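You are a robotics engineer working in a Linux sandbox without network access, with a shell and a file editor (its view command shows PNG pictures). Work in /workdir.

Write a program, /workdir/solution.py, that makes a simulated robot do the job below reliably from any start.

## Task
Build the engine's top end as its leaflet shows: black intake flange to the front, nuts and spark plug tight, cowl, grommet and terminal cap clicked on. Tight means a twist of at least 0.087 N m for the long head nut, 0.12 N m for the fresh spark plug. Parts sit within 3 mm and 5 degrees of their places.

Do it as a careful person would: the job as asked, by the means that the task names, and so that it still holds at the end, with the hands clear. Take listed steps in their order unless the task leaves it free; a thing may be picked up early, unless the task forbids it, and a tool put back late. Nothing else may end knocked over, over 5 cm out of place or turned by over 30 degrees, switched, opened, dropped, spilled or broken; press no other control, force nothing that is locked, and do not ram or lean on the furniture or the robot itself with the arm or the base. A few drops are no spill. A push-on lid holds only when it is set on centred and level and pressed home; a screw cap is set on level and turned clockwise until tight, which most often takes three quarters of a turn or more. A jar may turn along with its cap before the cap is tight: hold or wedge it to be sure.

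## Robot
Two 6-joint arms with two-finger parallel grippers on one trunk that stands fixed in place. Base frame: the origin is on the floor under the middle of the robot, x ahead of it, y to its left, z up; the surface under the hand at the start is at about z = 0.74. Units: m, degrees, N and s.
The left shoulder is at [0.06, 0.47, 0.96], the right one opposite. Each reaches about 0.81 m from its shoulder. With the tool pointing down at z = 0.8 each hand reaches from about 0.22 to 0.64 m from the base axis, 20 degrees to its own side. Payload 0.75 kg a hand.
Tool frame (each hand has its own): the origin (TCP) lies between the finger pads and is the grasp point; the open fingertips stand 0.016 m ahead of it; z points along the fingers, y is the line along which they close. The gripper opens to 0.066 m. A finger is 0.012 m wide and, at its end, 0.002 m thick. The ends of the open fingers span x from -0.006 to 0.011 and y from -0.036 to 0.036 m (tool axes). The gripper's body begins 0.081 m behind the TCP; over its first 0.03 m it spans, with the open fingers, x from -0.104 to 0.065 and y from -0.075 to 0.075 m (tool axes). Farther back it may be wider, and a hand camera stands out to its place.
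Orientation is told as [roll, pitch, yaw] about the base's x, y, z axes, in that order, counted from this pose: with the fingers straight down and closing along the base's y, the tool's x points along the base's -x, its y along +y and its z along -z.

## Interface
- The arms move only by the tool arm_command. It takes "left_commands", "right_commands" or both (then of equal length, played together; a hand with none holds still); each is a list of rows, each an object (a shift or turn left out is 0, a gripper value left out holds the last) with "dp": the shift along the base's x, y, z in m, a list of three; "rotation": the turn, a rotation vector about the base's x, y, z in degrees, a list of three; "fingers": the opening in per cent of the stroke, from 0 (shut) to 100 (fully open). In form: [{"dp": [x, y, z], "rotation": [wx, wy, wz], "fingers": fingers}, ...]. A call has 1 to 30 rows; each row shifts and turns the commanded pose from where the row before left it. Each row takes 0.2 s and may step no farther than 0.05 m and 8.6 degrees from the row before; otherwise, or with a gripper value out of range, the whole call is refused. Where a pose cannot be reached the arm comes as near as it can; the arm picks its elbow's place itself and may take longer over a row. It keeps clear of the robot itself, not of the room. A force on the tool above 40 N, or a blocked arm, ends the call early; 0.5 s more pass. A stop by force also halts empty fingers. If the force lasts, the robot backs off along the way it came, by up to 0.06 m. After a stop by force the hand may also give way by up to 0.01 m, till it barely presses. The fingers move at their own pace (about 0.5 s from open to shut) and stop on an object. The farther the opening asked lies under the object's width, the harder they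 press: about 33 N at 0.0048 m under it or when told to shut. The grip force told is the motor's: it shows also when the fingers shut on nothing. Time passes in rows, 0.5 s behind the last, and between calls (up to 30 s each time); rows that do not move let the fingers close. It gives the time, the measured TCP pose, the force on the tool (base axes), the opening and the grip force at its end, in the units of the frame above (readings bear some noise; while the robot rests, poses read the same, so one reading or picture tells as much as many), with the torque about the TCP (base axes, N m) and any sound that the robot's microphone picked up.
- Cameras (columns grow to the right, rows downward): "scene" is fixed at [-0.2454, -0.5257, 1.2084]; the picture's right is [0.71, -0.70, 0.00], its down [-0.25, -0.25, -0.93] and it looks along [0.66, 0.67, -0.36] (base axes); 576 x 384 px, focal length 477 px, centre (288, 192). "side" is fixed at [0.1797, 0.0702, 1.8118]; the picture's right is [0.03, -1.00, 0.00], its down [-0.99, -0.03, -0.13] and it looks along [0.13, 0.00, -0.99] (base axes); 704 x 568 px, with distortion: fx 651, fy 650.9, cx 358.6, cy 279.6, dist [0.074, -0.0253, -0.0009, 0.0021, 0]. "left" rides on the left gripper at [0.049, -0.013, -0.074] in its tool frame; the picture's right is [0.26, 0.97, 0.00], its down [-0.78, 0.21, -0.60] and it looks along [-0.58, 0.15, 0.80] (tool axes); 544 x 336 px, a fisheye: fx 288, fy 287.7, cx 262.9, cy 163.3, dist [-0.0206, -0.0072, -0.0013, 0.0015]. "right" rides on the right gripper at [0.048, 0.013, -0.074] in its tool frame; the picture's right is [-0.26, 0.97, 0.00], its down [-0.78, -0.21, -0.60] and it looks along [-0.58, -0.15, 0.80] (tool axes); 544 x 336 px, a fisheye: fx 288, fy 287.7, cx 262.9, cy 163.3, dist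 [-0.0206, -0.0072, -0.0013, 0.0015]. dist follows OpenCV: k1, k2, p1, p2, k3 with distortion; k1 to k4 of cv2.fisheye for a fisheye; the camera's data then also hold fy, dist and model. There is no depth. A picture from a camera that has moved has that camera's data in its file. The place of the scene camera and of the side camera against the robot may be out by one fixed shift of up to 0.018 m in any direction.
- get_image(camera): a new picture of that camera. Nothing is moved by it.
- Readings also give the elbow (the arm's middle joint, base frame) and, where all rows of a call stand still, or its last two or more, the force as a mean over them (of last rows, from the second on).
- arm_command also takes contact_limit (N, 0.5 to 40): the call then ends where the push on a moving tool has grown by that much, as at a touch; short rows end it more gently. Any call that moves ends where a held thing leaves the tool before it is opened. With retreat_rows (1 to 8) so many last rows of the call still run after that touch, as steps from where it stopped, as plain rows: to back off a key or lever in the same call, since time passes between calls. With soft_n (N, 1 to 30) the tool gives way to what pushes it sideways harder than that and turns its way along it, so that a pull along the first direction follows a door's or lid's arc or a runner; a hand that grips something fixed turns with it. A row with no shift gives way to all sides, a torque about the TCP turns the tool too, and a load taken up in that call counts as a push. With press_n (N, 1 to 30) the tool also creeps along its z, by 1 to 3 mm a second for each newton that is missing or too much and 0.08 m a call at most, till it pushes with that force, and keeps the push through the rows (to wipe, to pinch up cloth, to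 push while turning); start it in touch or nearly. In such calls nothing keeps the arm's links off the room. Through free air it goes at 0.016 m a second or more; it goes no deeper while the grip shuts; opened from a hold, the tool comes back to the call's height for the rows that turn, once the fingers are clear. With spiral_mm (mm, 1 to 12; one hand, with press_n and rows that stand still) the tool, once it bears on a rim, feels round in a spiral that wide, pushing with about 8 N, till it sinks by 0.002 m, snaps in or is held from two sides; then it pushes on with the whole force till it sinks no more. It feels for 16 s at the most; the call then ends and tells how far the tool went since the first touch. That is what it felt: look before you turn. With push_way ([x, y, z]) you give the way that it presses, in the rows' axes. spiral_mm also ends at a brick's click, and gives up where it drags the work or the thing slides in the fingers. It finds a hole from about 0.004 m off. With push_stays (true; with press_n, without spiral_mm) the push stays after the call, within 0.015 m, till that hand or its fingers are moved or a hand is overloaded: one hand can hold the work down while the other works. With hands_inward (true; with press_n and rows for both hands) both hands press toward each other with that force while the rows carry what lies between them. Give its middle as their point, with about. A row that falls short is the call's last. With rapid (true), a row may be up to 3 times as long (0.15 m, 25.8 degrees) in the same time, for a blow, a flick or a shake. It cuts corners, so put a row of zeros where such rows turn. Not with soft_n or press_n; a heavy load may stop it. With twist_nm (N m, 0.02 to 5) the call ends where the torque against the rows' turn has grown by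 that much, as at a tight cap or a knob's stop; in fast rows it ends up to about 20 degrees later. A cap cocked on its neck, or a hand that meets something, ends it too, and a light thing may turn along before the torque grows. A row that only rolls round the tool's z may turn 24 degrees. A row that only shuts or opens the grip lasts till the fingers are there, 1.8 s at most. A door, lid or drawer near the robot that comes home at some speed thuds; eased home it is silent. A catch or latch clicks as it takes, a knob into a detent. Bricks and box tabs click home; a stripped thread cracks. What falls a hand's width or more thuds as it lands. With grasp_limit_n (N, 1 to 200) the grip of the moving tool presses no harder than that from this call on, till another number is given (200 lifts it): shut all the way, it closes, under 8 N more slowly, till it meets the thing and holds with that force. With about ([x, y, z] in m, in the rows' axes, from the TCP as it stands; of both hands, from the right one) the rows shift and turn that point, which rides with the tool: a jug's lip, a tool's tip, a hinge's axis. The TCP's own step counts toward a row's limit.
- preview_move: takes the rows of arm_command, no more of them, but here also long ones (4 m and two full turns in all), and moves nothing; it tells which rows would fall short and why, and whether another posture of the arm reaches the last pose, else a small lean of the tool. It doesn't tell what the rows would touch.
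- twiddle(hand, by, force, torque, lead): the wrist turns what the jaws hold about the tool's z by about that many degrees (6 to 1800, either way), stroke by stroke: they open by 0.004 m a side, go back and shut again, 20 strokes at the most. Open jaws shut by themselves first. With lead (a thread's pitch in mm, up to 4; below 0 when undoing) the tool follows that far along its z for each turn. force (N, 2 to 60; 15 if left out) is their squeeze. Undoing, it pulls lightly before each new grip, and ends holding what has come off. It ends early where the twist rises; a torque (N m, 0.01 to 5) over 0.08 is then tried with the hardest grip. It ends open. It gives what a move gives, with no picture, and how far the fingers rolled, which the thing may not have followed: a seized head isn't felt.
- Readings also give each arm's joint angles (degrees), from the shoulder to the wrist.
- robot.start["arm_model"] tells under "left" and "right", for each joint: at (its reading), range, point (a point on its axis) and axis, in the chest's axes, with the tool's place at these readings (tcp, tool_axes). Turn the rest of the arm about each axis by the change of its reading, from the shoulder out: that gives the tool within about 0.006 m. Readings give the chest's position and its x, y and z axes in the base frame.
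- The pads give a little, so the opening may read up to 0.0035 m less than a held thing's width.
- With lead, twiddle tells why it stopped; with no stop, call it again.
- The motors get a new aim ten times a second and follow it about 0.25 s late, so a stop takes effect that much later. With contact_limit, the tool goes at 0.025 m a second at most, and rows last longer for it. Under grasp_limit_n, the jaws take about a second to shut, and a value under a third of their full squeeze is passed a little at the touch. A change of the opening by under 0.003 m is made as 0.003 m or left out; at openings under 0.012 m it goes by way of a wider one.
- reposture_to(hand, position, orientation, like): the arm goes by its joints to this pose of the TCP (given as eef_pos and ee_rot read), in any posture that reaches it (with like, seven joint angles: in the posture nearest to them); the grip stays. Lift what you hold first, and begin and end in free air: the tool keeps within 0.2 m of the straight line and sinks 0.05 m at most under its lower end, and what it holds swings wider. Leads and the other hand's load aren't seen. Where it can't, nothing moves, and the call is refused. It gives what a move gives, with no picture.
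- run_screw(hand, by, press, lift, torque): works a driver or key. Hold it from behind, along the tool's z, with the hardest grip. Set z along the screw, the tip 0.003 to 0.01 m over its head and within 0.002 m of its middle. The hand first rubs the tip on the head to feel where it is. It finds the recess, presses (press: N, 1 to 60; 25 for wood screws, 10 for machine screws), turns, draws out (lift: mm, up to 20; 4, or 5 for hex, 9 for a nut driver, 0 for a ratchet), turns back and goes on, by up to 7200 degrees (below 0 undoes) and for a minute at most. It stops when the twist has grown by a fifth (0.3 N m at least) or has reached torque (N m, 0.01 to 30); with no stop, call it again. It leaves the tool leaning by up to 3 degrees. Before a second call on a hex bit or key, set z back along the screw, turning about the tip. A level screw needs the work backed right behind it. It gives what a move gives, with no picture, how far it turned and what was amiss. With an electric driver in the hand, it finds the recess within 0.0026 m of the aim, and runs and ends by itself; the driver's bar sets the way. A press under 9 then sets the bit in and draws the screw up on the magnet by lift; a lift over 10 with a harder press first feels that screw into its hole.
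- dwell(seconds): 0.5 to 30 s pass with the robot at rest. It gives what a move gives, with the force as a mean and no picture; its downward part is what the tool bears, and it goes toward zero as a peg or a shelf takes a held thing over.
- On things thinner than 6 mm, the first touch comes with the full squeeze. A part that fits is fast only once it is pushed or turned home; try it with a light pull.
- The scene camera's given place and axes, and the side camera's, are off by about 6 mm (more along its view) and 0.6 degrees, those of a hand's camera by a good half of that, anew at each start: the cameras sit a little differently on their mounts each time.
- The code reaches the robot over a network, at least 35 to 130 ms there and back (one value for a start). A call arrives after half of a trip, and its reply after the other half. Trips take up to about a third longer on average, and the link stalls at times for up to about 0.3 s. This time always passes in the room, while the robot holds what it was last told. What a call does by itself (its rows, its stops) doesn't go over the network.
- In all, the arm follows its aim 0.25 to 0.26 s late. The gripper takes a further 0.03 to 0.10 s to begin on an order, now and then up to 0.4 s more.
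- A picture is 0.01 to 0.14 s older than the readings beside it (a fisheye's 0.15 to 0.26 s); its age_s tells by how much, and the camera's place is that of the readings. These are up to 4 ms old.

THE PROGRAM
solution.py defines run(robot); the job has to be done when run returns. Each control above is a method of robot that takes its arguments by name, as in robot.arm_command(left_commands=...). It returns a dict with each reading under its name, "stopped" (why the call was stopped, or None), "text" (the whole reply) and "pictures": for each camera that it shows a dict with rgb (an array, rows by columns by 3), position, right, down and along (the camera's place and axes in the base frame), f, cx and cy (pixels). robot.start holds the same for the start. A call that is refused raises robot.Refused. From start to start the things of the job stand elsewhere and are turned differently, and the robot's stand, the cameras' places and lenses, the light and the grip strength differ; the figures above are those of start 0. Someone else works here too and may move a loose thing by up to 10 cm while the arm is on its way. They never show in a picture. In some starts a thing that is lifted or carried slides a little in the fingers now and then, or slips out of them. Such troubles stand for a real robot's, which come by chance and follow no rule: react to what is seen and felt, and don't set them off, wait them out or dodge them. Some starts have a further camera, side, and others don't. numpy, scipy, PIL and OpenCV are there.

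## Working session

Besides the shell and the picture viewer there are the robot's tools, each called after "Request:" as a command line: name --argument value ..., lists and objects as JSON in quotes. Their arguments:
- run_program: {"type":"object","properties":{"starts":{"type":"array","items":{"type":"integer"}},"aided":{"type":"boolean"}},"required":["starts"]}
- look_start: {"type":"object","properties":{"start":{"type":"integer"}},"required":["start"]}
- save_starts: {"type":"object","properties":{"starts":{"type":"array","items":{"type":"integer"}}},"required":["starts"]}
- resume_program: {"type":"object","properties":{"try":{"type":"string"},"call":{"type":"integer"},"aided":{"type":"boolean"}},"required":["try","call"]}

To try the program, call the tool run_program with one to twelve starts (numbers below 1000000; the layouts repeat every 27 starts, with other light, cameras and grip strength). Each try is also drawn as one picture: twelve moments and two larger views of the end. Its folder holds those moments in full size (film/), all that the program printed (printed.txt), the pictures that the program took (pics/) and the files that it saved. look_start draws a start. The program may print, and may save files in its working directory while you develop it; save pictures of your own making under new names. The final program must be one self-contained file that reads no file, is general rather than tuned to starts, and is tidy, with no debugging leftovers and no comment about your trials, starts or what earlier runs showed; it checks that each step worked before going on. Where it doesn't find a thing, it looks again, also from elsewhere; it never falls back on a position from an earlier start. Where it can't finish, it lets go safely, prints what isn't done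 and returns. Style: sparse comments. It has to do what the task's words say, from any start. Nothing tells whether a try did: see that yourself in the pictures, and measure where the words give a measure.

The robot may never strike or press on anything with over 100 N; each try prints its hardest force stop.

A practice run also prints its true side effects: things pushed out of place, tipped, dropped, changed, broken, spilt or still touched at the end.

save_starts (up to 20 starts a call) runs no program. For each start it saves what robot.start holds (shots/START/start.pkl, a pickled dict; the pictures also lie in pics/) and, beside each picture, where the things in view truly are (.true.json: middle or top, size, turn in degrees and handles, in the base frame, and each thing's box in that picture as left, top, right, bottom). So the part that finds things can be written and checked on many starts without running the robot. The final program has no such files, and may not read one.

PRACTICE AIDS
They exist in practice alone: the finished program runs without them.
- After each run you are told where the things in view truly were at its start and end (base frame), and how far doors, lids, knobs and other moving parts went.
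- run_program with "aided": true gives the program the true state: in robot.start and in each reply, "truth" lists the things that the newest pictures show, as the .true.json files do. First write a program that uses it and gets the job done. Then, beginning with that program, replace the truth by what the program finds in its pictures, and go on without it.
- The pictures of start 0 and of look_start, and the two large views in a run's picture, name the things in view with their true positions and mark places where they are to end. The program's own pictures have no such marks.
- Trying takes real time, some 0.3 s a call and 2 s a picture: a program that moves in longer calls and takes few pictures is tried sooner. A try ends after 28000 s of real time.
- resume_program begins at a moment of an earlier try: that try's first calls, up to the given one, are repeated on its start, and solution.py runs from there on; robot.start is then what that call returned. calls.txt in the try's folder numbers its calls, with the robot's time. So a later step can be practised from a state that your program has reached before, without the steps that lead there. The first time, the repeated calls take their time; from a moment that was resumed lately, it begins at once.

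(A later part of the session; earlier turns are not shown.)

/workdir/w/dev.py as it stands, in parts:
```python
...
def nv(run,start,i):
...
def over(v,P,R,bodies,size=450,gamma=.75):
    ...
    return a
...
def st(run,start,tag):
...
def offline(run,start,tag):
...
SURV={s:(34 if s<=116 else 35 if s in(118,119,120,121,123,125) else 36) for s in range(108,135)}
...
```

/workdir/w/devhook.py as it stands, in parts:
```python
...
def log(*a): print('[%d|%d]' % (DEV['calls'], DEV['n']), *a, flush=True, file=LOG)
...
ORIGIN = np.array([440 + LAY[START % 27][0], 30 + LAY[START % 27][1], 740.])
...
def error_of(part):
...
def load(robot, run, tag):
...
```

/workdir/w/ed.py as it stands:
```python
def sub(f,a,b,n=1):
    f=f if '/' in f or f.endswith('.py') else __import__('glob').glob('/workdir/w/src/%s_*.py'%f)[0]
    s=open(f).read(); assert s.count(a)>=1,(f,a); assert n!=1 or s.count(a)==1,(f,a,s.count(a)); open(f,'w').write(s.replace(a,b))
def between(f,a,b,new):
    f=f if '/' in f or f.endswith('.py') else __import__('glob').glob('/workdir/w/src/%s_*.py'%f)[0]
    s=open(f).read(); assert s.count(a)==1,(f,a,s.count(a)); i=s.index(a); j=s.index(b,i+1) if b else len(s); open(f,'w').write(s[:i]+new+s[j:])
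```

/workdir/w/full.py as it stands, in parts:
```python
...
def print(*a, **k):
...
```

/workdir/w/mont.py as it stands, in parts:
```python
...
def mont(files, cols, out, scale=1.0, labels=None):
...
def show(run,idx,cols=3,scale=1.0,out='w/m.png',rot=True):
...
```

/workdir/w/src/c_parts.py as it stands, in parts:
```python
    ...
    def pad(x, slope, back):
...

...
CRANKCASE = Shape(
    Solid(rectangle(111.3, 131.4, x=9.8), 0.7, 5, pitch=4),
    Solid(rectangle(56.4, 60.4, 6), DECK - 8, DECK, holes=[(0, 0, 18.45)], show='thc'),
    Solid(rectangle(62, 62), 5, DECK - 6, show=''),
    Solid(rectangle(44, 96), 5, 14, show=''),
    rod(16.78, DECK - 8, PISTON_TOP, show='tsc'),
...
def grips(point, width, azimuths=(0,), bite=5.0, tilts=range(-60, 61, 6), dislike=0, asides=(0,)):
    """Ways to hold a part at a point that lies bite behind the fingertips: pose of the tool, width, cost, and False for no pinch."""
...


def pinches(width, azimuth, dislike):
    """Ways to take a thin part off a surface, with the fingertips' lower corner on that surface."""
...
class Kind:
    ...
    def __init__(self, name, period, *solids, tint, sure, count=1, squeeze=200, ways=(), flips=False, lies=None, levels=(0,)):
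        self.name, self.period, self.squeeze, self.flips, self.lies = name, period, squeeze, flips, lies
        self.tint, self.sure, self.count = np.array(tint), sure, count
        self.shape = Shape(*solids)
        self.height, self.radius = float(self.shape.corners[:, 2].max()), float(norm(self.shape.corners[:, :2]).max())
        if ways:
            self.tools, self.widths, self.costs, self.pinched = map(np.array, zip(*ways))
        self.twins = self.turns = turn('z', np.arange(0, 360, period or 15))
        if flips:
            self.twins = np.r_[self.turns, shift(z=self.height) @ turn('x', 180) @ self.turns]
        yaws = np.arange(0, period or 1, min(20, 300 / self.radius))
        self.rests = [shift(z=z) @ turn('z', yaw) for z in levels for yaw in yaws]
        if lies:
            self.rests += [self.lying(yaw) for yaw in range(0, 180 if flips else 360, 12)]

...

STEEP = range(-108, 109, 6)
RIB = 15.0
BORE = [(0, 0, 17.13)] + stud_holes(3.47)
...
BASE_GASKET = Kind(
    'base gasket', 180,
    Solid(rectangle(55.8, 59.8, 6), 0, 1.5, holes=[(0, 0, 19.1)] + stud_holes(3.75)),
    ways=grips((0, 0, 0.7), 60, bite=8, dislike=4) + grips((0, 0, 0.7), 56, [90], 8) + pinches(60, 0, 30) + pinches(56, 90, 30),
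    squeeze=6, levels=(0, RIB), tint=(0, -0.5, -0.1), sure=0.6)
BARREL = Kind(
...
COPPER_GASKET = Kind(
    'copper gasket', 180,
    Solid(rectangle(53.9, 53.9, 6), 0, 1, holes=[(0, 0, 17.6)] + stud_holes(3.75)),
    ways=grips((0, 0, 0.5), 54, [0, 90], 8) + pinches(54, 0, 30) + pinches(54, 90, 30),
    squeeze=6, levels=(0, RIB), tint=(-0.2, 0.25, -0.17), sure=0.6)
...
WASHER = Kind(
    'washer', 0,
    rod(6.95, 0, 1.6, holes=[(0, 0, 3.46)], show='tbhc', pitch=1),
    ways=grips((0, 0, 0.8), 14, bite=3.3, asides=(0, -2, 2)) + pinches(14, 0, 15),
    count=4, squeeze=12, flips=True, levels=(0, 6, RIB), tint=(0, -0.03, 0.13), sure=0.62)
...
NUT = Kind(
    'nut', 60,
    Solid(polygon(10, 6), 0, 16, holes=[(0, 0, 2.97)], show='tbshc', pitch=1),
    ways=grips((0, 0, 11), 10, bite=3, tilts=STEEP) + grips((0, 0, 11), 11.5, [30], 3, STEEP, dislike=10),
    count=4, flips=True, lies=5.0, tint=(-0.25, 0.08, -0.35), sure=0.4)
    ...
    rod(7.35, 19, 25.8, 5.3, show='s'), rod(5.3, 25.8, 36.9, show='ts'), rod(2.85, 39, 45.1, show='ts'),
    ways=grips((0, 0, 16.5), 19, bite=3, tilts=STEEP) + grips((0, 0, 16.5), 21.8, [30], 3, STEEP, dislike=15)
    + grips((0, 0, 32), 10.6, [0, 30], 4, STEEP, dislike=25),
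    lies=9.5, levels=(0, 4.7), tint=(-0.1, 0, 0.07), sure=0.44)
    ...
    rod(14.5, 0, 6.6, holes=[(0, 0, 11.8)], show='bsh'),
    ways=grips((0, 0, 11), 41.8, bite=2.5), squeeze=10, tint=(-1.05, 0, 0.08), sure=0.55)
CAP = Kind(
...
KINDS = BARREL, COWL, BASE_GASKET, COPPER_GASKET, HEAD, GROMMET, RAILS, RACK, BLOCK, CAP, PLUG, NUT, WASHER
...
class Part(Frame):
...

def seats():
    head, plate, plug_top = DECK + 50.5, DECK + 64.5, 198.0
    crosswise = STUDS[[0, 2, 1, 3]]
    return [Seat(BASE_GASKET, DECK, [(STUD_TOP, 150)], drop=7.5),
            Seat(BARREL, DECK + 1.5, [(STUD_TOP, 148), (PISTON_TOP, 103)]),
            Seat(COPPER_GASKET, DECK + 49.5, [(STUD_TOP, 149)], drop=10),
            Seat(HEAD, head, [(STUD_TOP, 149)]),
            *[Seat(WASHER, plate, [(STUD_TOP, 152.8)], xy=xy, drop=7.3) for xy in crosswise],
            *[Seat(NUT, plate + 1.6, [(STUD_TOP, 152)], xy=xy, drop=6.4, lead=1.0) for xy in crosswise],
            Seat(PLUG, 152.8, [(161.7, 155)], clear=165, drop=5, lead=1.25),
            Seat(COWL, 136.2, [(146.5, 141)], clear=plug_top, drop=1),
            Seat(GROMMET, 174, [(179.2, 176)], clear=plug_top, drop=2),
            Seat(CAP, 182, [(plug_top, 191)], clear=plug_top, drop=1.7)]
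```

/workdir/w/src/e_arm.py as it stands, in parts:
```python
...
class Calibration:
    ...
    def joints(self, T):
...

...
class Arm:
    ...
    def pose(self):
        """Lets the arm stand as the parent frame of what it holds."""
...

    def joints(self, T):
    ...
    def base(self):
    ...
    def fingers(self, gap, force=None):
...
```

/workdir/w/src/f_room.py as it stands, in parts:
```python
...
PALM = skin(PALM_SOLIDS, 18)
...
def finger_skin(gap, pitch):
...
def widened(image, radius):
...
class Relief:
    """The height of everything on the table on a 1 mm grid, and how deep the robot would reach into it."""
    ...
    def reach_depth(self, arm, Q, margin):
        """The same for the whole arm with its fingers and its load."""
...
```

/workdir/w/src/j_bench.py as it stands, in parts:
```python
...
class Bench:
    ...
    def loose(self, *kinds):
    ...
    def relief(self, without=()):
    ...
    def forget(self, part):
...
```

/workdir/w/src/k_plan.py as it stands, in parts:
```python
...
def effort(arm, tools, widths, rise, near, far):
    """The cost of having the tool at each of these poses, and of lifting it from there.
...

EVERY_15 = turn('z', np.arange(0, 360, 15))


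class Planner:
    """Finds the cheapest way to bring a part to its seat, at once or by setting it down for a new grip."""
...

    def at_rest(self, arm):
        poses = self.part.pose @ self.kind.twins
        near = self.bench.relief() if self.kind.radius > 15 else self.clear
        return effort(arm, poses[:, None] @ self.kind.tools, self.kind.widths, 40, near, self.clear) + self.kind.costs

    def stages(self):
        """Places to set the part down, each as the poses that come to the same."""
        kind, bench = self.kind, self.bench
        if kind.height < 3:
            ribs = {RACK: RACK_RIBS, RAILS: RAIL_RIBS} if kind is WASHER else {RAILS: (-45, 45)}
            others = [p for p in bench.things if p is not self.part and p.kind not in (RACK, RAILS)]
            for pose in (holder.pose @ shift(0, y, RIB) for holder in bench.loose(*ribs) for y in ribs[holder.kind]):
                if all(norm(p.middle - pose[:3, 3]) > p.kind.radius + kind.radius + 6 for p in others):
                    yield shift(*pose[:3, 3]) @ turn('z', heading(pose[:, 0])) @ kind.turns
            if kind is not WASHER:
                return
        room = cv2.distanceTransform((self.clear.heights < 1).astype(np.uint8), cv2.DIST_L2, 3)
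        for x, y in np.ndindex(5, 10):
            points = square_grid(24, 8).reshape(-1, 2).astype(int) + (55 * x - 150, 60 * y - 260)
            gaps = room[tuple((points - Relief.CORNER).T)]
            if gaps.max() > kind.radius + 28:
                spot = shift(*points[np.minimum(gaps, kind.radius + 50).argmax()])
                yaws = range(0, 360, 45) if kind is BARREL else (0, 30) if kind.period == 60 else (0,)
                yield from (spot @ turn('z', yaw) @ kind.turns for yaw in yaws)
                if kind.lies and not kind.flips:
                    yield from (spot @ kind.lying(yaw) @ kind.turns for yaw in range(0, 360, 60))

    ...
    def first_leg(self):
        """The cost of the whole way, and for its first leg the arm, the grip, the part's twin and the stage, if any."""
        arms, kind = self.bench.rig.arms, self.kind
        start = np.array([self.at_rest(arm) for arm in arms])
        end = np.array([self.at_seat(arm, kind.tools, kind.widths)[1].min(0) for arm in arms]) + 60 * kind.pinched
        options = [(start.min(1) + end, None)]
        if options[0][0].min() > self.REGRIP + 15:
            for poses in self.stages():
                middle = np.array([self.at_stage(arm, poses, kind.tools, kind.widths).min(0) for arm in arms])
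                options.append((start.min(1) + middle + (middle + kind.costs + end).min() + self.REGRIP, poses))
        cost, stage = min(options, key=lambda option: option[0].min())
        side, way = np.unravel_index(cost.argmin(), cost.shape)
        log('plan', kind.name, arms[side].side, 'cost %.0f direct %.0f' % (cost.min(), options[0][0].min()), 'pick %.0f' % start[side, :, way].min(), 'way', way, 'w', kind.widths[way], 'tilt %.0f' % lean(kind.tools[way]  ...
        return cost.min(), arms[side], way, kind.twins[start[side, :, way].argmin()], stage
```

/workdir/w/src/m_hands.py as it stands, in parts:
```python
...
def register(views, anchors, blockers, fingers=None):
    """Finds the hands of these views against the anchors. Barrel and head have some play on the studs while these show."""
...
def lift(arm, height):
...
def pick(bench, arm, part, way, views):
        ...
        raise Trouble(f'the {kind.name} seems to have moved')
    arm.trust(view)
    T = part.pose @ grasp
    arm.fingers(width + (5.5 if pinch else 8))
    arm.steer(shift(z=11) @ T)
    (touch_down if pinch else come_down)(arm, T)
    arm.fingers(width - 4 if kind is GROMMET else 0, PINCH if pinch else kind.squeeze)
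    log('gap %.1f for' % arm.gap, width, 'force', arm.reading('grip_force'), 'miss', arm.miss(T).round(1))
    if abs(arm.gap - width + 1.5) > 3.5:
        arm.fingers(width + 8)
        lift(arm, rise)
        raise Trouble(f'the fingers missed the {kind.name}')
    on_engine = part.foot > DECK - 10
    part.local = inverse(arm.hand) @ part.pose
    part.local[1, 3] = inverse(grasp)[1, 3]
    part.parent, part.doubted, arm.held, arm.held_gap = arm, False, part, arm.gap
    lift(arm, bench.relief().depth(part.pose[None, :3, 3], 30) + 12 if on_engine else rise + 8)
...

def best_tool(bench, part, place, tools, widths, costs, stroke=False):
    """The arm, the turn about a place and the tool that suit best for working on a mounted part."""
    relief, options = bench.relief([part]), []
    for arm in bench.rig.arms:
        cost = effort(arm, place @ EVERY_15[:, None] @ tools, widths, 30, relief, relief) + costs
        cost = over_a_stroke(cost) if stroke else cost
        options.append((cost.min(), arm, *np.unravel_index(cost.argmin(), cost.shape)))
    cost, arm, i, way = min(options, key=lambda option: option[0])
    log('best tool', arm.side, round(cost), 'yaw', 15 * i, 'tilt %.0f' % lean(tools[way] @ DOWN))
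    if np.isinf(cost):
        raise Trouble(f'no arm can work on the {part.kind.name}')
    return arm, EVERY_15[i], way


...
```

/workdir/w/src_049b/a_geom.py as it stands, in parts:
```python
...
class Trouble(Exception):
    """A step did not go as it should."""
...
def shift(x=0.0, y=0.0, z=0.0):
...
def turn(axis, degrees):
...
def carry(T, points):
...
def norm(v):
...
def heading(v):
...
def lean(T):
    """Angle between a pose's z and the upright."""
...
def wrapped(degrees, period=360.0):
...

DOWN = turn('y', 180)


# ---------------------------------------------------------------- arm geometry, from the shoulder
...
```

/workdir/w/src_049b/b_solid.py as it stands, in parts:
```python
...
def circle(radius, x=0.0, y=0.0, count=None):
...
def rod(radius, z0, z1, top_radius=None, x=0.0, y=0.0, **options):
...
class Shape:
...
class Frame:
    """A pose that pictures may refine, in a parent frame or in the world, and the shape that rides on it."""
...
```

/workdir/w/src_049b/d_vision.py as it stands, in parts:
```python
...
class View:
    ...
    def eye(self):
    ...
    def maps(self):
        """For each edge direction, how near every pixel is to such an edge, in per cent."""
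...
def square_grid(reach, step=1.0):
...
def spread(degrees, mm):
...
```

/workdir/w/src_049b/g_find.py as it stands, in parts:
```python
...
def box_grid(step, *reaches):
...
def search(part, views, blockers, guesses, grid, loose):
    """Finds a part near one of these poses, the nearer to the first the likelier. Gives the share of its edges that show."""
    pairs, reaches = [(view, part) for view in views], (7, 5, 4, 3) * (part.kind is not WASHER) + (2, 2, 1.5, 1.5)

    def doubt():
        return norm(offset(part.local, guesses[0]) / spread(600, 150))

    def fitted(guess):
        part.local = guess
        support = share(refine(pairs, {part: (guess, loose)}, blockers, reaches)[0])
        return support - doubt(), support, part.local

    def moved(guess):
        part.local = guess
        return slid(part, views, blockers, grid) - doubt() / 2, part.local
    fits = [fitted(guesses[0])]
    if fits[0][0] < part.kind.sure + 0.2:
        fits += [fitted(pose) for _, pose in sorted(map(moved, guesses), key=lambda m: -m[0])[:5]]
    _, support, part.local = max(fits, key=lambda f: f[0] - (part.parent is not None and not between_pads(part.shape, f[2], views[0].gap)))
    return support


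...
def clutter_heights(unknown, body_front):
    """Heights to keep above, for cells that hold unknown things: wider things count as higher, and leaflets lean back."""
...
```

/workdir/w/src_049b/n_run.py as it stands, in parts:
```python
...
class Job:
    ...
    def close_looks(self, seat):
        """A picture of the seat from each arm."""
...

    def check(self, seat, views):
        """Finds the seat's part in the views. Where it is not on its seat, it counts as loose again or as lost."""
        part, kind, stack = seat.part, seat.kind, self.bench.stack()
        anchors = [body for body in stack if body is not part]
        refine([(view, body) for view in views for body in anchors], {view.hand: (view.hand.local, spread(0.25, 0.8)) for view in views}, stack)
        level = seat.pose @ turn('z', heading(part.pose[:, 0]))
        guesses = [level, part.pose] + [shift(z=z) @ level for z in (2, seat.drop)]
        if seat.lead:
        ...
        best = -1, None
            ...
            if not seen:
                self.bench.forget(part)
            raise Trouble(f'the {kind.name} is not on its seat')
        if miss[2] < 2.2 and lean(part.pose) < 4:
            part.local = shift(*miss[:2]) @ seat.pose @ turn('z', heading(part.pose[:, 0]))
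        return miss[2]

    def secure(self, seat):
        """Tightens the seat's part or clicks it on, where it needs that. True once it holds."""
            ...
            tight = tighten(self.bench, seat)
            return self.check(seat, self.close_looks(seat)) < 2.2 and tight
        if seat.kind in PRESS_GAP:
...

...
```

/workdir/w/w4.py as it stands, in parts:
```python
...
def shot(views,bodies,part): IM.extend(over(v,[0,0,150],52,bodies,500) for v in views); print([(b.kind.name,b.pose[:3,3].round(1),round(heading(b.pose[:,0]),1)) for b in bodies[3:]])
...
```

```bash
cd /workdir; cat > /tmp/e2.py <<'E'
import sys; sys.path.insert(0,'/workdir/w')
from ed import *
sub('g','''    if fits[0][0] < part.kind.sure + 0.2:
''','''    if part.parent is None or fits[0][0] < part.kind.sure + 0.2:
''')
sub('m','def best_tool(','''def find_on_seat(seat, views, stack):
    """Finds the seat's part on or just over its seat. Gives the share of its edges that show."""
    part = seat.part
    register(views, [body for body in stack if body is not part], [part])
    level = seat.pose @ turn('z', heading(part.pose[:, 0]))
    guesses = [level, part.pose]
    if seat.lead:
        guesses += list(level @ turn('z', np.array([15, 30, 45])))
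    if part.kind is WASHER:
        guesses += [level @ turn('z', way) @ turn('y', angle) @ turn('z', -way) for angle in (18, 33) for way in range(0, 360, 45)]
        stack = stack + [Frame(seat.pose, Shape(rod(4.4, -0.5, 2.1)))]
    grid = box_grid(0.4, 1.2, 1.2, seat.drop / 2 + 1.5) + [0, 0, seat.drop / 2 + 1]
    return search(part, views, stack, guesses, grid, spread([4, 4, 5] if part.kind is WASHER else [1.5, 1.5, 5], 1))


def best_tool(''')
E
python /tmp/e2.py; cat > w/x1.py <<'E'
exec(open('w/w2.py').read().split("if __name__")[0])
def ccases(run,name):
    for d in sorted(glob.glob('runs/%03d_start*'%run)):
        s=int(d.split('start')[-1]); at=None
        for l in open(d+'/log.txt'):
            m=re.match(r'\[(\d+)\|(\d+)\] (.*)',l)
            if not m: continue
            if '=== deliver' in l: tag='c'+m[1]; k=int(l.split()[3])
            if m[3].startswith('check '+name) and 'TRUE' in l:
                yield run,s,tag,k,int(m[2])-2,np.array(re.search(r'TRUE\[(.*?)\]',l)[1].split(),float),float(l.split()[-1]),float(re.search(r'yaw (\S+)',l)[1])
if __name__=='__main__':
  ims=[];lab=[]
  for run,s,tag,k,n,t,tilt,yaw in ccases(int(sys.argv[1]),sys.argv[2]):
    seat=seats()[k]; stack=[Frame(np.eye(4),CRANKCASE)]+[p for p in st(run,s,tag) if p.mounted]
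    seat.part=p=Part(seat.kind,shift(z=seat.drop)@seat.pose@turn('z',yaw)); stack.append(p); V=[nv(run,s,n),nv(run,s,n+1)]; t0=time.time()
    sup=find_on_seat(seat,V,stack)
    print(s,n,'%.2f'%sup,(p.pose-seat.pose)[:3,3].round(1),'lean %.0f'%lean(p.pose),'true',(t-seat.pose[:3,3]-[0,0,p.kind.height/2]).round(),tilt,'%.1fs'%(time.time()-t0))
    ims+=[over(v,p.middle,p.kind.radius+9,[p],190) for v in V]; lab+=['%d %d'%(s,n),'%.2f'%sup]
  mont(ims,8,'w/m.png',1,lab)
E
OMP_NUM_THREADS=1 python w/x1.py 49 washer
```

```text
162 115 0.31 [-0.3 -0.2  1.7] lean 16 true [ -1. -11.   1.] 180.0 0.3s
162 150 0.77 [-0.2 -0.3 -0.7] lean 13 true [0. 0. 1.] 0.0 0.3s
162 230 0.35 [0.6 0.8 0.2] lean 36 true [-27.  -4.   1.] 180.0 0.3s
164 123 0.23 [ 1.4 -1.3  0.5] lean 13 true [-8. -6.  1.] 180.0 0.3s
164 139 0.68 [ 0.1 -0.   1.2] lean 6 true [0. 0. 2.] 9.0 0.3s
164 150 0.60 [-0.  -0.1  0.2] lean 5 true [0. 0. 1.] 0.0 0.3s
164 158 0.68 [0.2 0.3 0.4] lean 2 true [0. 0. 1.] 0.0 0.4s
167 124 0.35 [ 1.2 -0.   0.6] lean 33 true [-5. -9.  1.] 180.0 0.3s
167 155 0.33 [ 1.1 -1.1  1.2] lean 8 true [-2. -3.  7.] 61.0 0.3s
167 183 0.53 [-0.1 -0.1 -0.5] lean 2 true [0. 0. 1.] 0.0 0.3s
167 194 0.46 [-1.   0.8 -0.1] lean 15 true [0. 0. 1.] 0.0 0.3s
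170 132 0.67 [-0.1  0.5  0.2] lean 2 true [0. 0. 1.] 0.0 0.3s
170 145 0.74 [-0.1 -0.5  7. ] lean 34 true [0. 0. 7.] 35.0 0.3s
179 138 0.90 [-0.   0.1 -0.2] lean 13 true [0. 0. 1.] 0.0 0.3s
179 155 0.64 [0.4 0.5 0. ] lean 1 true [0. 0. 1.] 0.0 0.3s
179 197 0.78 [0.1 0.6 0.2] lean 1 true [0. 0. 1.] 0.0 0.3s
```

View /workdir/w/m.png

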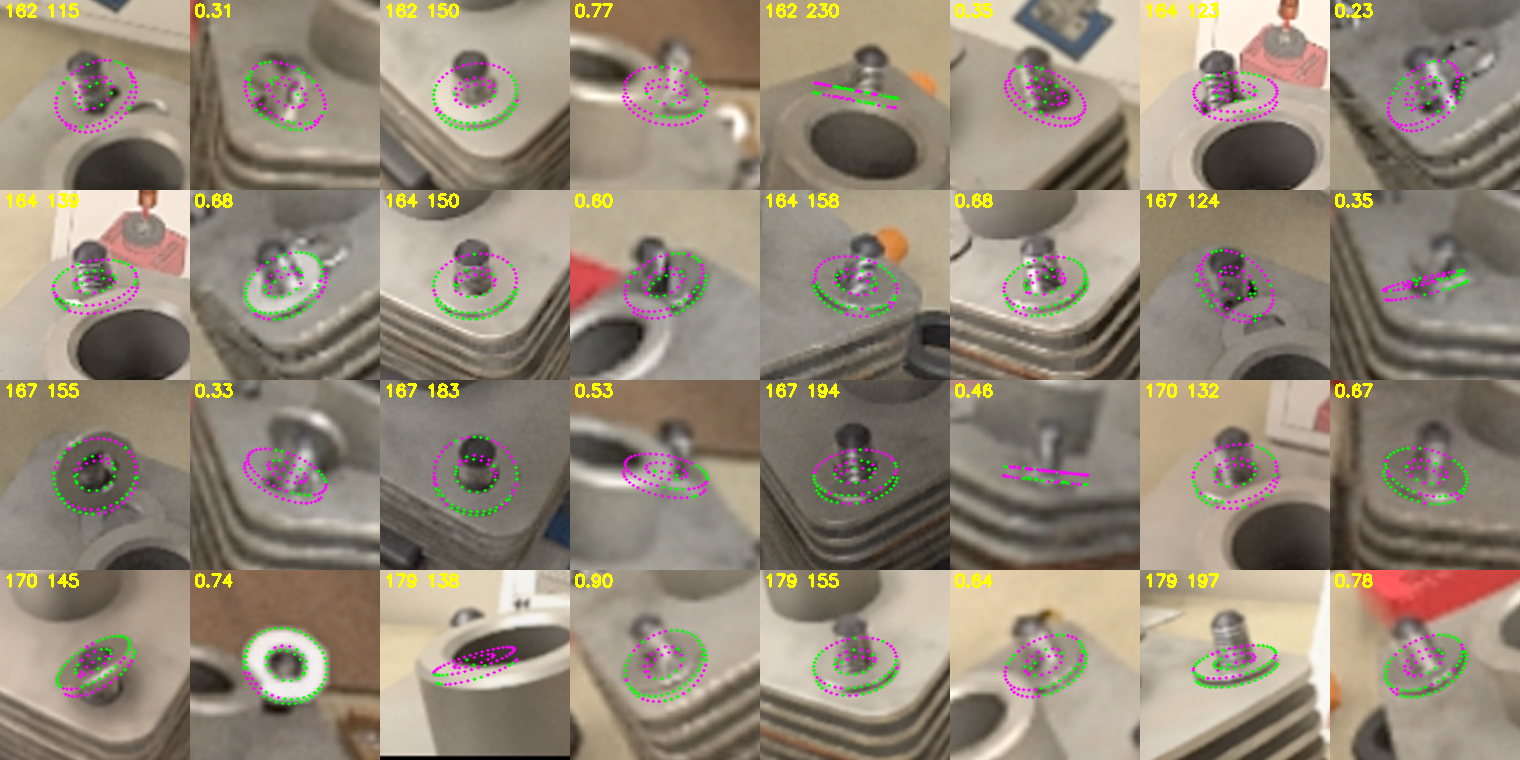

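```bash
cd /workdir; cat > /tmp/e3.py <<'E'
import sys; sys.path.insert(0,'/workdir/w')
from ed import *
between('n','    def check(self','    def secure','''    def check(self, seat, views=()):
        """Gives the height of the seat's part over it. Where it is not on its seat, it counts as loose again or as lost."""
        part, kind, stack = seat.part, seat.kind, self.bench.stack()
        support = find_on_seat(seat, views, stack) if views else 0
        if support < 0.9 * kind.sure or not seat.is_met():
            log('doubt %.2f' % support, (part.pose - seat.pose)[:3, 3].round(1), round(lean(part.pose)))
            views = list(views) + self.close_looks(seat)
            support = find_on_seat(seat, views, stack)
        shot(views, stack, part)
        miss = (part.pose - seat.pose)[:3, 3]
        log('check', kind.name, '%.2f' % support, miss.round(1), 'lean %.1f yaw %.0f' % (lean(part.pose), heading(part.pose[:, 0])), error_of(part))
        seen = support > 0.63 * kind.sure
        if not (seen and seat.is_met()):
            seat.part, part.mounted = None, False
            if not seen:
                self.bench.forget(part)
            raise Trouble(f'the {kind.name} is not on its seat')
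        aside = miss[:2] * (kind not in (WASHER, NUT))
        part.local = shift(*aside, miss[2] * (miss[2] > 2.2 and kind.height > 3)) @ seat.pose @ turn('z', heading(part.pose[:, 0]))
        return miss[2]

''')
sub('n','self.check(seat, self.close_looks(seat))','self.check(seat)',3)
sub('c','''0


def seats():''','''0

    def is_met(self):
        """Whether its part is on it, or hangs where the next part or a turn will bring it down."""
        miss = (self.part.pose - self.pose)[:3, 3]
        slant = 42 if self.kind is WASHER else 25 if self.kind.height < 3 else 7
        return norm(miss[:2]) < 3 and miss[2] < self.drop + 2.5 and lean(self.part.pose) < slant


def seats():''')
sub('n','''                else:
                    self.bench.forget(part)

''','''                else:
                    self.bench.forget(part)
            elif depth := self.bench.relief().reach_depth(arm, arm.q, 2):
                arm.fingers(arm.gap + 4)
                lift(arm, min(depth, 60) + 10)

''')
E
python /tmp/e3.py; ls /tmp/det108.pkl; cat > w/p1.py <<'E'
exec(open('w/dev.py').read())
cv2.setNumThreads(1)
def bench_of(s):
    b=offline(SURV[s],s,'survey'); truth=b.things
    things,unknown=pickle.load(open('/tmp/det%d.pkl'%s,'rb'))
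    K={k.name:k for k in KINDS}
    b.things=[Part(K[n],T) for n,T in things if n!='washer']+[p for p in truth if p.kind is WASHER]
    b.unknown=unknown; b.unseen[:]=False; b.floor=clutter_heights(b.unknown,b.rig.left.base[0,3]+116)
    return b
if __name__=='__main__':
  for s in map(int,sys.argv[1:]):
    b=bench_of(s); out=[]; t=time.time()
    for seat in seats():
        L=[]
        log=lambda *a:L.append(a)
        pl=[Planner(b,p,seat) for p in b.loose(seat.kind)]
        p=min(pl,key=lambda p:min(p.at_rest(a).min() for a in b.rig.arms))
        c,arm,way,tw,stage=p.first_leg(); k=seat.kind
        if c>45: out.append('%s %s%.0f(%.0f)%s%.0f%s'%(k.name.split()[0][:4],arm.side[0].upper(),c,p.at_rest(arm)[:,way].min(),'tp'[int(k.pinched[way])],lean(k.tools[way]@DOWN),'' if stage is None else 'S%.0f'%stage[0,2,3]))
        p.part.local=seat.pose; p.part.mounted=True
    print(s-108,'%.0fs'%(time.time()-t),' '.join(out),flush=True)
E
export OMP_NUM_THREADS=1; (python w/p1.py $(seq 108 121) > /tmp/pa.txt 2>&1 &  python w/p1.py $(seq 122 134) > /tmp/pb.txt 2>&1; wait); cat /tmp/pa.txt /tmp/pb.txt
```

```text
/tmp/det108.pkl
Still running in the background as job /tmp/bash_jobs.1000/c1c5d00ed868 (pid 4105).
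```

```bash
cat /tmp/pa.txt /tmp/pb.txt; top -bn1 | head -12
```

```text
0 67s wash R68(24)p0S15 wash R81(27)p0S15 wash R89(88)t36
1 47s wash R70(21)p0S15 nut R69(36)t66 nut R96(75)t66
2 54s base L93(1)t0S15 barr L104(36)t30S0 wash R83(25)p0S15 nut R102(46)t54S0 nut R268(108)t66S0 nut R260(209)t72 term R92(85)t78
3 56s wash R74(23)p0S15 nut R52(32)t72 term Linf(inf)t108
4 35s barr L54(1)t0S0 nut R79(51)t60 grom R115(113)t48
5 43s spar R116(104)t78
6 53s wash R47(47)t0 wash R63(20)p0S15 wash R65(57)t6
7 46s base Linf(267)t60 barr L102(42)t30S0 wash R71(21)p0S15 wash R71(66)t42 nut R48(36)t48
8 68s wash R77(21)p0S15 wash R77(21)p0S15 nut R95(36)t54S0 spar R189(152)t72
9 53s base L162(24)t42 wash R99(97)t24 nut R50(38)t72 nut R54(41)t60 term Linf(inf)t108
10 39s wash R78(21)p0S15 nut R313(58)t66S0
14 51s wash R70(21)p0S15 nut R53(4)t12S0 nut L62(46)t48 spar R51(6)t18S0
15 51s wash R74(24)p0S15 nut L130(108)t78 nut L126(115)t66 grom R371(368)t60
16 49s barr L50(47)t48 wash R72(21)p0S15 nut R52(30)t66 nut R54(31)t66
17 50s barr L99(12)t36S0 wash R90(24)p0S15 nut R63(6)t18S0 nut R267(157)t60S0 spar R151(131)t54 cowl R127(108)t48
18 33s barr L71(19)t12S0 nut R56(38)t48
19 42s barr L47(4)t0S0 wash R77(24)p0S15
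20 43s barr L77(24)t24S0 wash R85(24)p0S15 nut R82(32)t72 nut R223(140)t60S0
21 45s wash R83(81)t42 nut R53(30)t66
22 43s barr L88(36)t24S0 wash R73(21)p0S15 nut R55(29)t60
23 44s wash R69(26)p0S15 nut R66(34)t78
24 70s wash L62(60)t42 wash R66(27)p0S15 wash R104(91)t48 nut R49(12)t30S0 nut L49(40)t60
25 55s barr L65(20)t6S0 wash R75(20)p0S15 spar R127(105)t54
top - 23:47:13 up  2:32,  0 users,  load average: 2.06, 1.81, 1.14
Tasks: 84 total, 3 running, 81 sleep, 0 d-sleep, 0 stopped, 0 zombie
%Cpu(s): 97.6 us,  2.4 sy,  0.0 ni,  0.0 id,  0.0 wa,  0.0 hi,  0.0 si,  0.0 st 
MiB Mem :   3984.7 total,   3111.3 free,    807.9 used,    311.2 buff/cache     
MiB Swap:      0.0 total,      0.0 free,      0.0 used.   3176.8 avail Mem 

  PID USER      PR  NI    VIRT    RES    SHR S  %CPU  %MEM     TIME+ COMMAND
 4112 agent     20   0  605780 292312  54496 R  99.1   7.2   9:38.28 python3.13
 4115 agent     20   0  590452 277304  54784 R  99.1   6.8   9:36.28 python3.13
    1 root      10 -10   66120  13680  10052 S   0.0   0.3   0:51.31 process_a+
    2 root      20   0       0      0      0 S   0.0   0.0   0:00.00 kthreadd
    3 root      20   0       0      0      0 S   0.0   0.0   0:00.00 pool_work+
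```

```bash
cd /workdir; sleep 45; tail -n 3 /tmp/pa.txt; tail -n 1 /tmp/pb.txt; OMP_NUM_THREADS=1 python -m cProfile -s tottime w/p1.py 112 | head -24 | cut -c1-130
```

```text
9 53s base L162(24)t42 wash R99(97)t24 nut R50(38)t72 nut R54(41)t60 term Linf(inf)t108
10 39s wash R78(21)p0S15 nut R313(58)t66S0
11 56s wash R54(45)t48 wash L54(54)t0 nut L50(40)t66 nut R66(45)t54 grom L597(597)t12
26 39s wash R82(26)p0S15 term R47(41)t78
4 32s barr L54(1)t0S0 nut R79(51)t60 grom R115(113)t48
         1822919 function calls (1806013 primitive calls) in 32.620 seconds

   Ordered by: internal time

   ncalls  tottime  percall  cumtime  percall filename:lineno(function)
      296   18.077    0.061   18.077    0.061 {dilate}
     3592    5.681    0.002   27.691    0.008 f_room.py:72(depth)
    17893    1.912    0.000    1.912    0.000 _methods.py:98(_clip)
     8433    1.852    0.000    1.867    0.000 a_geom.py:45(carry)
     3592    0.791    0.000    1.764    0.000 _type_check_impl.py:373(nan_to_num)
    27292    0.465    0.000    0.542    0.000 a_geom.py:31(turn)
     3592    0.339    0.000    0.339    0.000 _ufunclike_impl.py:70(isposinf)
    33827    0.325    0.000    0.325    0.000 {built-in method numpy.array}
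     3592    0.284    0.000    0.284    0.000 _ufunclike_impl.py:140(isneginf)
      898    0.258    0.000   20.742    0.023 f_room.py:78(arm_depth)
     3490    0.232    0.000    0.758    0.000 a_geom.py:94(links)
    31823    0.173    0.000    0.173    0.000 {method 'astype' of 'numpy.ndarray' objects}
     1692    0.165    0.000    0.653    0.000 a_geom.py:121(weight_torques)
    30142    0.156    0.000    0.156    0.000 {method 'reduce' of 'numpy.ufunc' objects}
       98    0.149    0.002    0.364    0.004 f_room.py:57(__init__)
      397    0.092    0.000   31.546    0.079 k_plan.py:5(effort)
      796    0.088    0.000    0.215    0.000 a_geom.py:102(joints_for)
     8774    0.065    0.000    0.065    0.000 {Rodrigues}
```

```bash
cd /workdir; cat > /tmp/e4.py <<'E'
import sys; sys.path.insert(0,'/workdir/w')
from ed import *
between('f','def widened','class Relief','''def widened(image, radius):
    pitch = radius // 4
    steps = square_grid(radius - pitch)
    disc = (norm(steps) < radius - pitch + 0.3) & ((steps % max(pitch, 1) == 0) | (np.abs(steps) == radius - pitch)).all(-1)
    return cv2.dilate(cv2.dilate(image, np.ones((2 * pitch + 1,) * 2, np.uint8)), disc.astype(np.uint8))


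''')
between('f','        i = np.clip(np.nan_to_num','\n    def arm_depth','''        i, j = (np.clip((points[..., k] - (self.CORNER[k] - 0.5)).astype(np.int32), 0, self.SIZE[k] - 1) for k in (0, 1))
        return np.maximum((self.maps[margin].take(i * self.SIZE[1] + j) - points[..., 2]).max(-1), 0)
''')
E
python /tmp/e4.py; tail -n 2 /tmp/pa.txt; OMP_NUM_THREADS=1 python -m cProfile -s tottime w/p1.py 112 | head -14 | cut -c1-130
cat > w/p2.py <<'E'
exec(open('w/p1.py').read().split("if __name__")[0])
ims=[];lab=[]
for a in sys.argv[1:]:
    s,k=map(int,a.split(':')); b=bench_of(108+s); log=lambda *a:None
    for i,seat in enumerate(seats()):
        pl=[Planner(b,p,seat) for p in b.loose(seat.kind)]
        p=min(pl,key=lambda p:min(p.at_rest(a).min() for a in b.rig.arms)) if seat.kind is seats()[k].kind else pl[0]
        if i==k: break
        p.part.local=seat.pose; p.part.mounted=True
    c,arm,way,tw,stage=p.first_leg(); K=seat.kind; m=p.part.middle
    H=b.relief().heights; im=cv2.applyColorMap((np.sqrt(np.clip(H,0,280)/280)*255).astype(np.uint8),cv2.COLORMAP_VIRIDIS)
    T=p.part.pose@tw@K.tools[way]
    for P,col in (carry(T,PALM),(0,0,255)),(carry(T,finger_skin(round(K.widths[way])+7,9)),(255,255,255)),(m[None],(255,0,255)):
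        for x,y,z in P: cv2.circle(im,(int(y-Relief.CORNER[1]),int(x-Relief.CORNER[0])),1+2*(len(P)==1),col,-1)
    x,y=(m[:2]-Relief.CORNER).astype(int); im=np.pad(im,((200,200),(200,200),(0,0)))[x:x+400,y:y+400][::-1,::-1].copy(); ims.append(im); lab.append(a+' '+K.name)
    print(a,K.name,'base',(m+ORIGIN-[0,0,740]).round(),'lean %.0f yaw %.0f'%(lean(p.part.pose),heading(p.part.pose[:,2 if lean(p.part.pose)>45 else 0])),'r',[round(norm((m-x.base[:3,3])[:2])) for x in b.rig.arms],'az',[round(heading(m-x.base[:3,3])) for x in b.rig.arms],'best pick',[round(min(p.at_rest(x).min(),9999)) for x in b.rig.arms],'q',arm.calibration.joints(T).round())
mont(ims,4,'w/m.png',.9,lab)
E
OMP_NUM_THREADS=1 python w/p2.py 3:15 9:15 7:0 9:0 11:14 15:14 4:14 2:11 10:11 17:11 20:11 8:12 17:12 17:13 25:12 15:11
```

```text
11 56s wash R54(45)t48 wash L54(54)t0 nut L50(40)t66 nut R66(45)t54 grom L597(597)t12
12 39s wash R78(23)p0S15 nut R105(49)t54S0
4 7s barr L54(1)t0S0 nut R79(51)t60 grom R115(113)t48
         1842158 function calls (1825249 primitive calls) in 7.658 seconds

   Ordered by: internal time

   ncalls  tottime  percall  cumtime  percall filename:lineno(function)
     8433    1.826    0.000    1.839    0.000 a_geom.py:45(carry)
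      592    0.888    0.001    0.888    0.001 {dilate}
    10776    0.535    0.000    0.925    0.000 f_room.py:78(<genexpr>)
     3592    0.527    0.000    2.896    0.001 f_room.py:75(depth)
    27292    0.458    0.000    0.533    0.000 a_geom.py:31(turn)
     3592    0.405    0.000    0.405    0.000 {method 'take' of 'numpy.ndarray' objects}
      898    0.272    0.000    2.400    0.003 f_room.py:81(arm_depth)
    21485    0.231    0.000    0.251    0.000 _methods.py:98(_clip)
3:15 terminal cap base [ 631. -149.    8.] lean 91 yaw 32 r [840, 653] az [-48, 29] best pick [9999, 9999] q [-52. 107.  11. 168.  85. -93.]
9:15 terminal cap base [ 704. -268.    8.] lean 92 yaw 44 r [976, 676] az [-49, 17] best pick [9999, 9999] q [-54. 102.  11. 157.  85. -81.]
7:0 base gasket base [403. 196.  15.] lean 0 yaw 176 r [440, 750] az [-39, 62] best pick [1, 9999] q [-60.  41. 126. 121.  53.  14.]
9:0 base gasket base [354. 201.  15.] lean 1 yaw -0 r [396, 732] az [-43, 66] best pick [1, 9999] q [-25.  31. 127. -89.  36. 148.]
11:14 grommet base [543.  74.   6.] lean 0 yaw 0 r [621, 731] az [-39, 48] best pick [597, 9999] q [-37.  62.  45.  -9.  61.   8.]
15:14 grommet base [559.  37.   6.] lean 2 yaw -1 r [661, 710] az [-41, 46] best pick [732, 374] q [  42.   63.   63.   98.   14. -111.]
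4:14 grommet base [609. -62.   6.] lean 0 yaw -0 r [764, 681] az [-44, 37] best pick [9999, 113] q [ 27.  65.  51.  54.  39. -84.]
2:11 nut base [ 558. -128.    5.] lean 91 yaw 19 r [777, 614] az [-50, 34] best pick [9999, 115] q [ 26.  54.  71.  42.  43. 160.]
10:11 nut base [ 381. -167.    5.] lean 89 yaw 52 r [716, 450] az [-63, 42] best pick [767, 32] q [44. 53. 67. -4. 85. -8.]
17:11 nut base [584. -74.   5.] lean 89 yaw 33 r [751, 657] az [-46, 37] best pick [9999, 45] q [  47.   62.   56.  -48.   44. -142.]
20:11 nut base [496. -64.   5.] lean 90 yaw 137 r [690, 595] az [-51, 43] best pick [481, 97] q [ 55.  52.  78. -59.  39. -30.]
8:12 spark plug base [ 440. -101.    9.] lean 90 yaw -111 r [690, 531] az [-56, 44] best pick [149, 110] q [  53.   39.  102.  -66.   24. -143.]
17:12 spark plug base [ 555. -149.   10.] lean 89 yaw 162 r [789, 589] az [-52, 33] best pick [9999, 62] q [  38.   46.   94. -100.   15.  -18.]
17:13 cowl base [ 608. -246.   20.] lean 1 yaw 15 r [898, 591] az [-53, 22] best pick [9999, 4] q [  11.   46.   87.   73.   34. -107.]
25:12 spark plug base [ 433. -139.    9.] lean 89 yaw 100 r [708, 502] az [-59, 42] best pick [107, 49] q [ 61.  60.  66. -51.  81.  -9.]
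15:11 nut base [247. -87.   5.] lean 89 yaw 102 r [588, 427] az [-71, 65] best pick [97, 61] q [ -59.   54.   72.  -49.   50. -134.]
```

View /workdir/w/m.png

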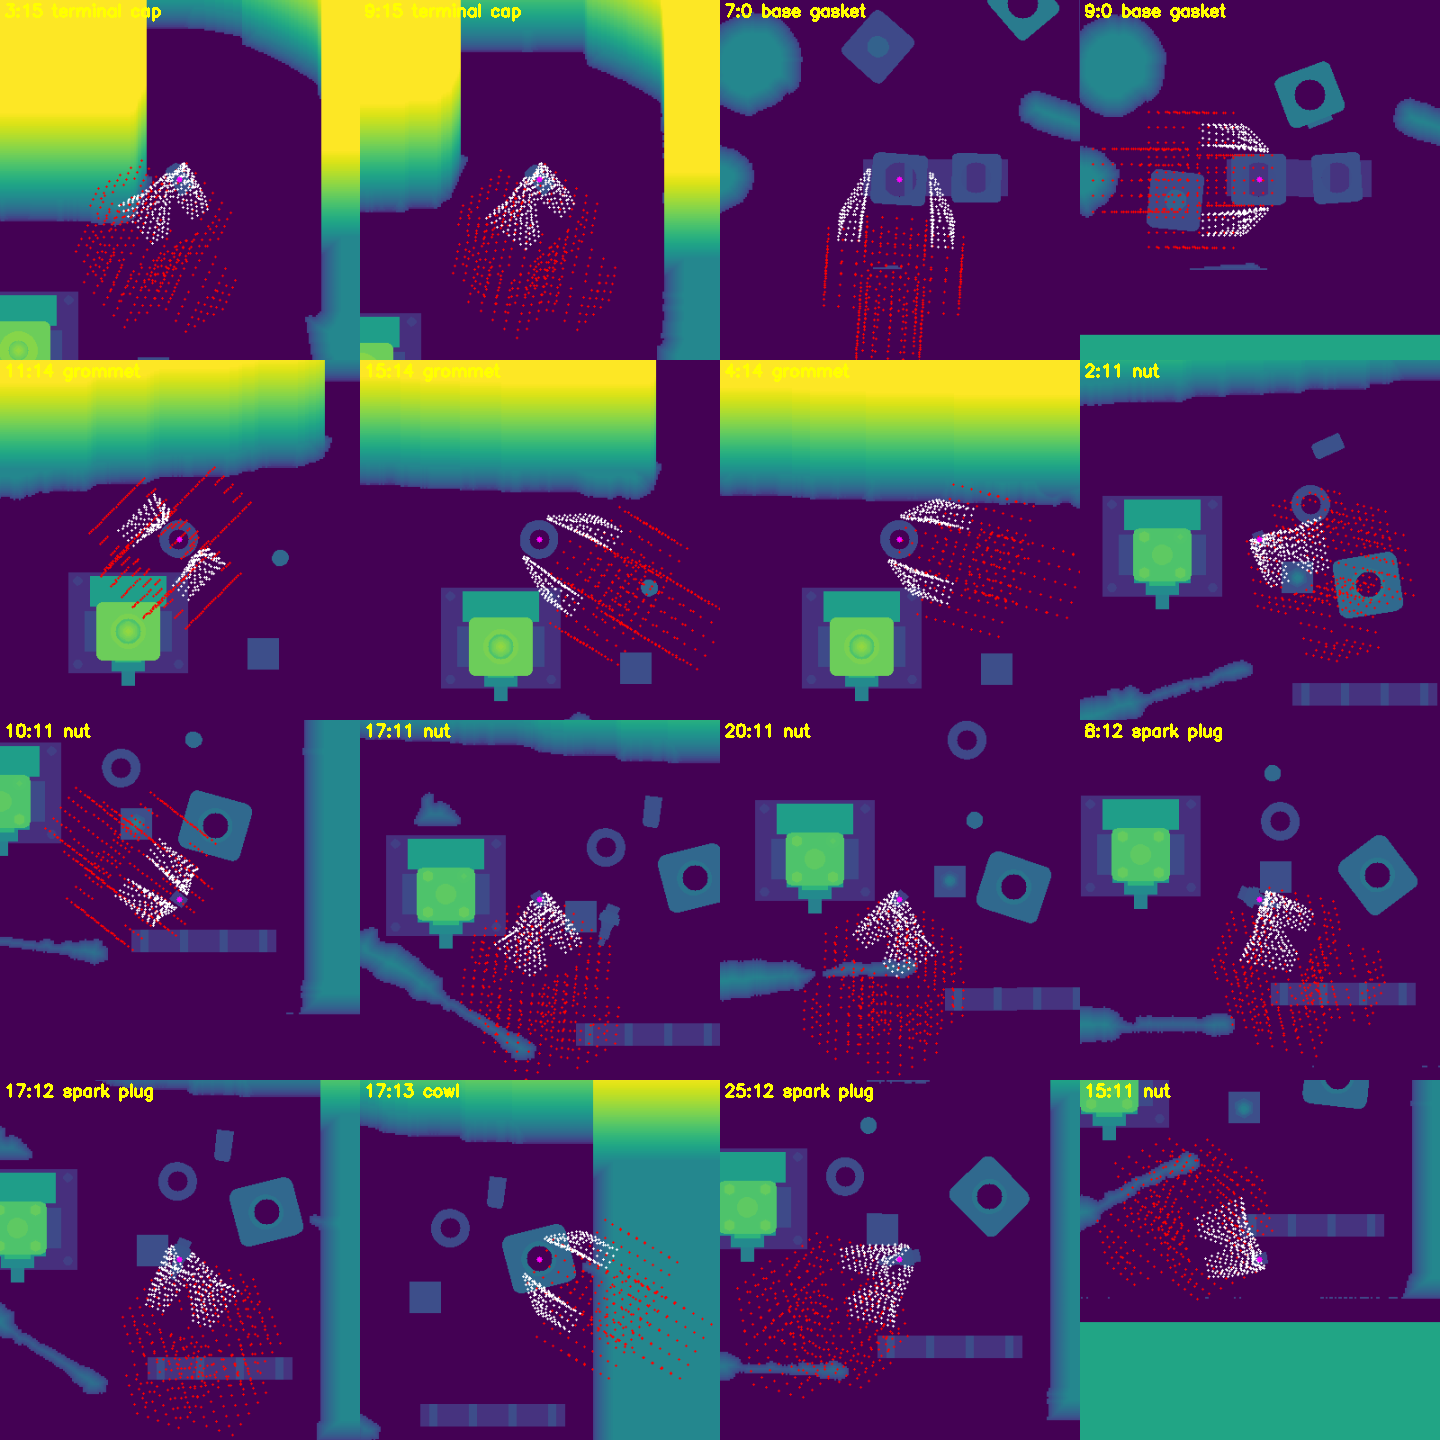

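```bash
cd /workdir; cat > /tmp/e5.py <<'E'
import sys; sys.path.insert(0,'/workdir/w')
from ed import *
sub('c','STEEP = range(-108, 109, 6)','STEEP = range(-138, 139, 6)')
sub('c','''    ways=grips((0, 0, 0.7), 60, bite=8, dislike=4) + grips((0, 0, 0.7), 56, [90], 8) + pinches(60, 0, 30) + pinches(56, 90, 30),
''','''    ways=grips((0, 0, 0.7), 60, bite=8, dislike=4) + grips((0, 0, 0.7), 56, [90], 8) + grips((0, -15, 0.7), 56, [90], 8, FLAT, 20)
    + pinches(60, 0, 30) + pinches(56, 90, 30),
''')
sub('c','RIB = 15.0','FLAT = range(30, 61, 6)\nRIB = 15.0')
sub('c','grips((0, 0, 11), 11.5, [30], 3, STEEP, dislike=10)','grips((0, 0, 10), 10, bite=1, tilts=STEEP, dislike=6)')
sub('c''',''' + grips((0, 0, 16.5), 21.8, [30], 3, STEEP, dislike=15)
    + grips((0, 0, 32), 10.6, [0, 30], 4, STEEP, dislike=25),''',''' + grips((0, 0, 32), 10.6, bite=4, tilts=STEEP, dislike=25),''')
sub('c','ways=grips((0, 0, 11), 41.8, bite=2.5), squeeze=10,','''ways=grips((0, 0, 11), 41.8, bite=2.5) + grips((0, 16.3, 11), 9.2, bite=2.5, dislike=25) + grips((0, -16.3, 11), 9.2, bite=2.5, dislike=25),
    squeeze=10,''')
sub('c','''        self.twins = self.turns = turn('z', np.arange(0, 360, period or 15))
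        if flips:
            self.twins = np.r_[self.turns, shift(z=self.height) @ turn('x', 180) @ self.turns]
''','''        self.turns = turn('z', np.arange(0, 360, period or 15))
        self.twins = EVERY_15 if period == 60 else self.turns  # the jaws turn a hexagon to their own yaw
        if flips:
            self.twins = np.r_[self.twins, shift(z=self.height) @ turn('x', 180) @ self.twins]
''')
sub('k',"""EVERY_15 = turn('z', np.arange(0, 360, 15))


""","")
sub('a',"DOWN = turn('y', 180)\n","DOWN = turn('y', 180)\nEVERY_15 = turn('z', np.arange(0, 360, 15))\n")
between('k','    def at_rest','    def stages','''    def at_rest(self, arm):
        kind = self.kind
        near = self.bench.relief() if kind.radius > 15 else self.clear
        askew = (kind.period == 60) * (wrapped(heading(kind.twins[:, None, :, 0]), 60) / 8) ** 2
        return effort(arm, (self.part.pose @ kind.twins)[:, None] @ kind.tools, kind.widths, 40, near, self.clear) + kind.costs + askew

''')
sub('k','''            if kind is not WASHER:
                return''','''            if kind is COPPER_GASKET:
                return''')
sub('k','''else (0, 30) if kind.period == 60 else (0,)
''','''else (0, 30) if kind.period == 60 else (0, 45, 90, 135) if kind is BASE_GASKET else (0,)
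''')
sub('k','''                if kind.lies and not kind.flips:
''','''                if lean(self.part.pose) > 45 and kind.lies:
''')
sub('k',"""kind.widths[way], 'tilt""","""kind.widths[way], 'end %.0f' % end.min(), 'tilt""")
sub('m','if abs(arm.gap - width + 1.5) > 3.5:','if not width - 5 < arm.gap < width + 2 + 0.1 * width * (kind.period == 60):')
E
python /tmp/e5.py; export OMP_NUM_THREADS=1; (python w/p1.py 110 111 112 115 116 117 > /tmp/pa.txt 2>&1 &  python w/p1.py 118 119 123 125 128 133 > /tmp/pb.txt 2>&1; wait); cat /tmp/pa.txt /tmp/pb.txt
```

```text
2 22s base L93(1)t0S15 barr L104(36)t30S0 wash R83(25)p0S15 nut R105(50)t54S0 nut R188(105)t60S0 nut R126(52)t66 term R92(85)t78
3 21s wash R74(23)p0S15 nut R51(31)t72 term R147(88)t120S9
4 12s barr L54(1)t0S0 nut R83(55)t60 grom R115(113)t48
7 17s base L208(31)p0S0 barr L102(42)t30S0 wash R71(21)p0S15 wash R71(66)t42 nut R52(40)t48
8 22s wash R78(21)p0S15 wash R77(21)p0S15 nut R99(39)t54S0 spar R189(152)t72
9 19s base L162(24)t42 wash R99(97)t24 nut R54(38)t66 term R122(67)t126S9
10 13s wash R78(21)p0S15 nut R154(52)t60S0
11 24s wash R79(69)t48 wash L54(54)t0 nut L58(50)t66 grom L274(238)t24S0
15 20s wash R74(24)p0S15 nut L58(44)t72 nut R85(50)t72 grom R193(150)t48S0
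17 14s barr L99(12)t36S0 wash R91(24)p0S15 nut R63(6)t18S0 nut R147(63)t54S0 spar R151(131)t54 cowl R127(108)t48
20 15s barr L77(24)t24S0 wash R85(24)p0S15 nut R86(36)t72 nut R176(93)t60S0 spar R46(45)t48
25 15s barr L65(20)t6S0 wash R75(20)p0S15 spar R118(55)t66S0
```

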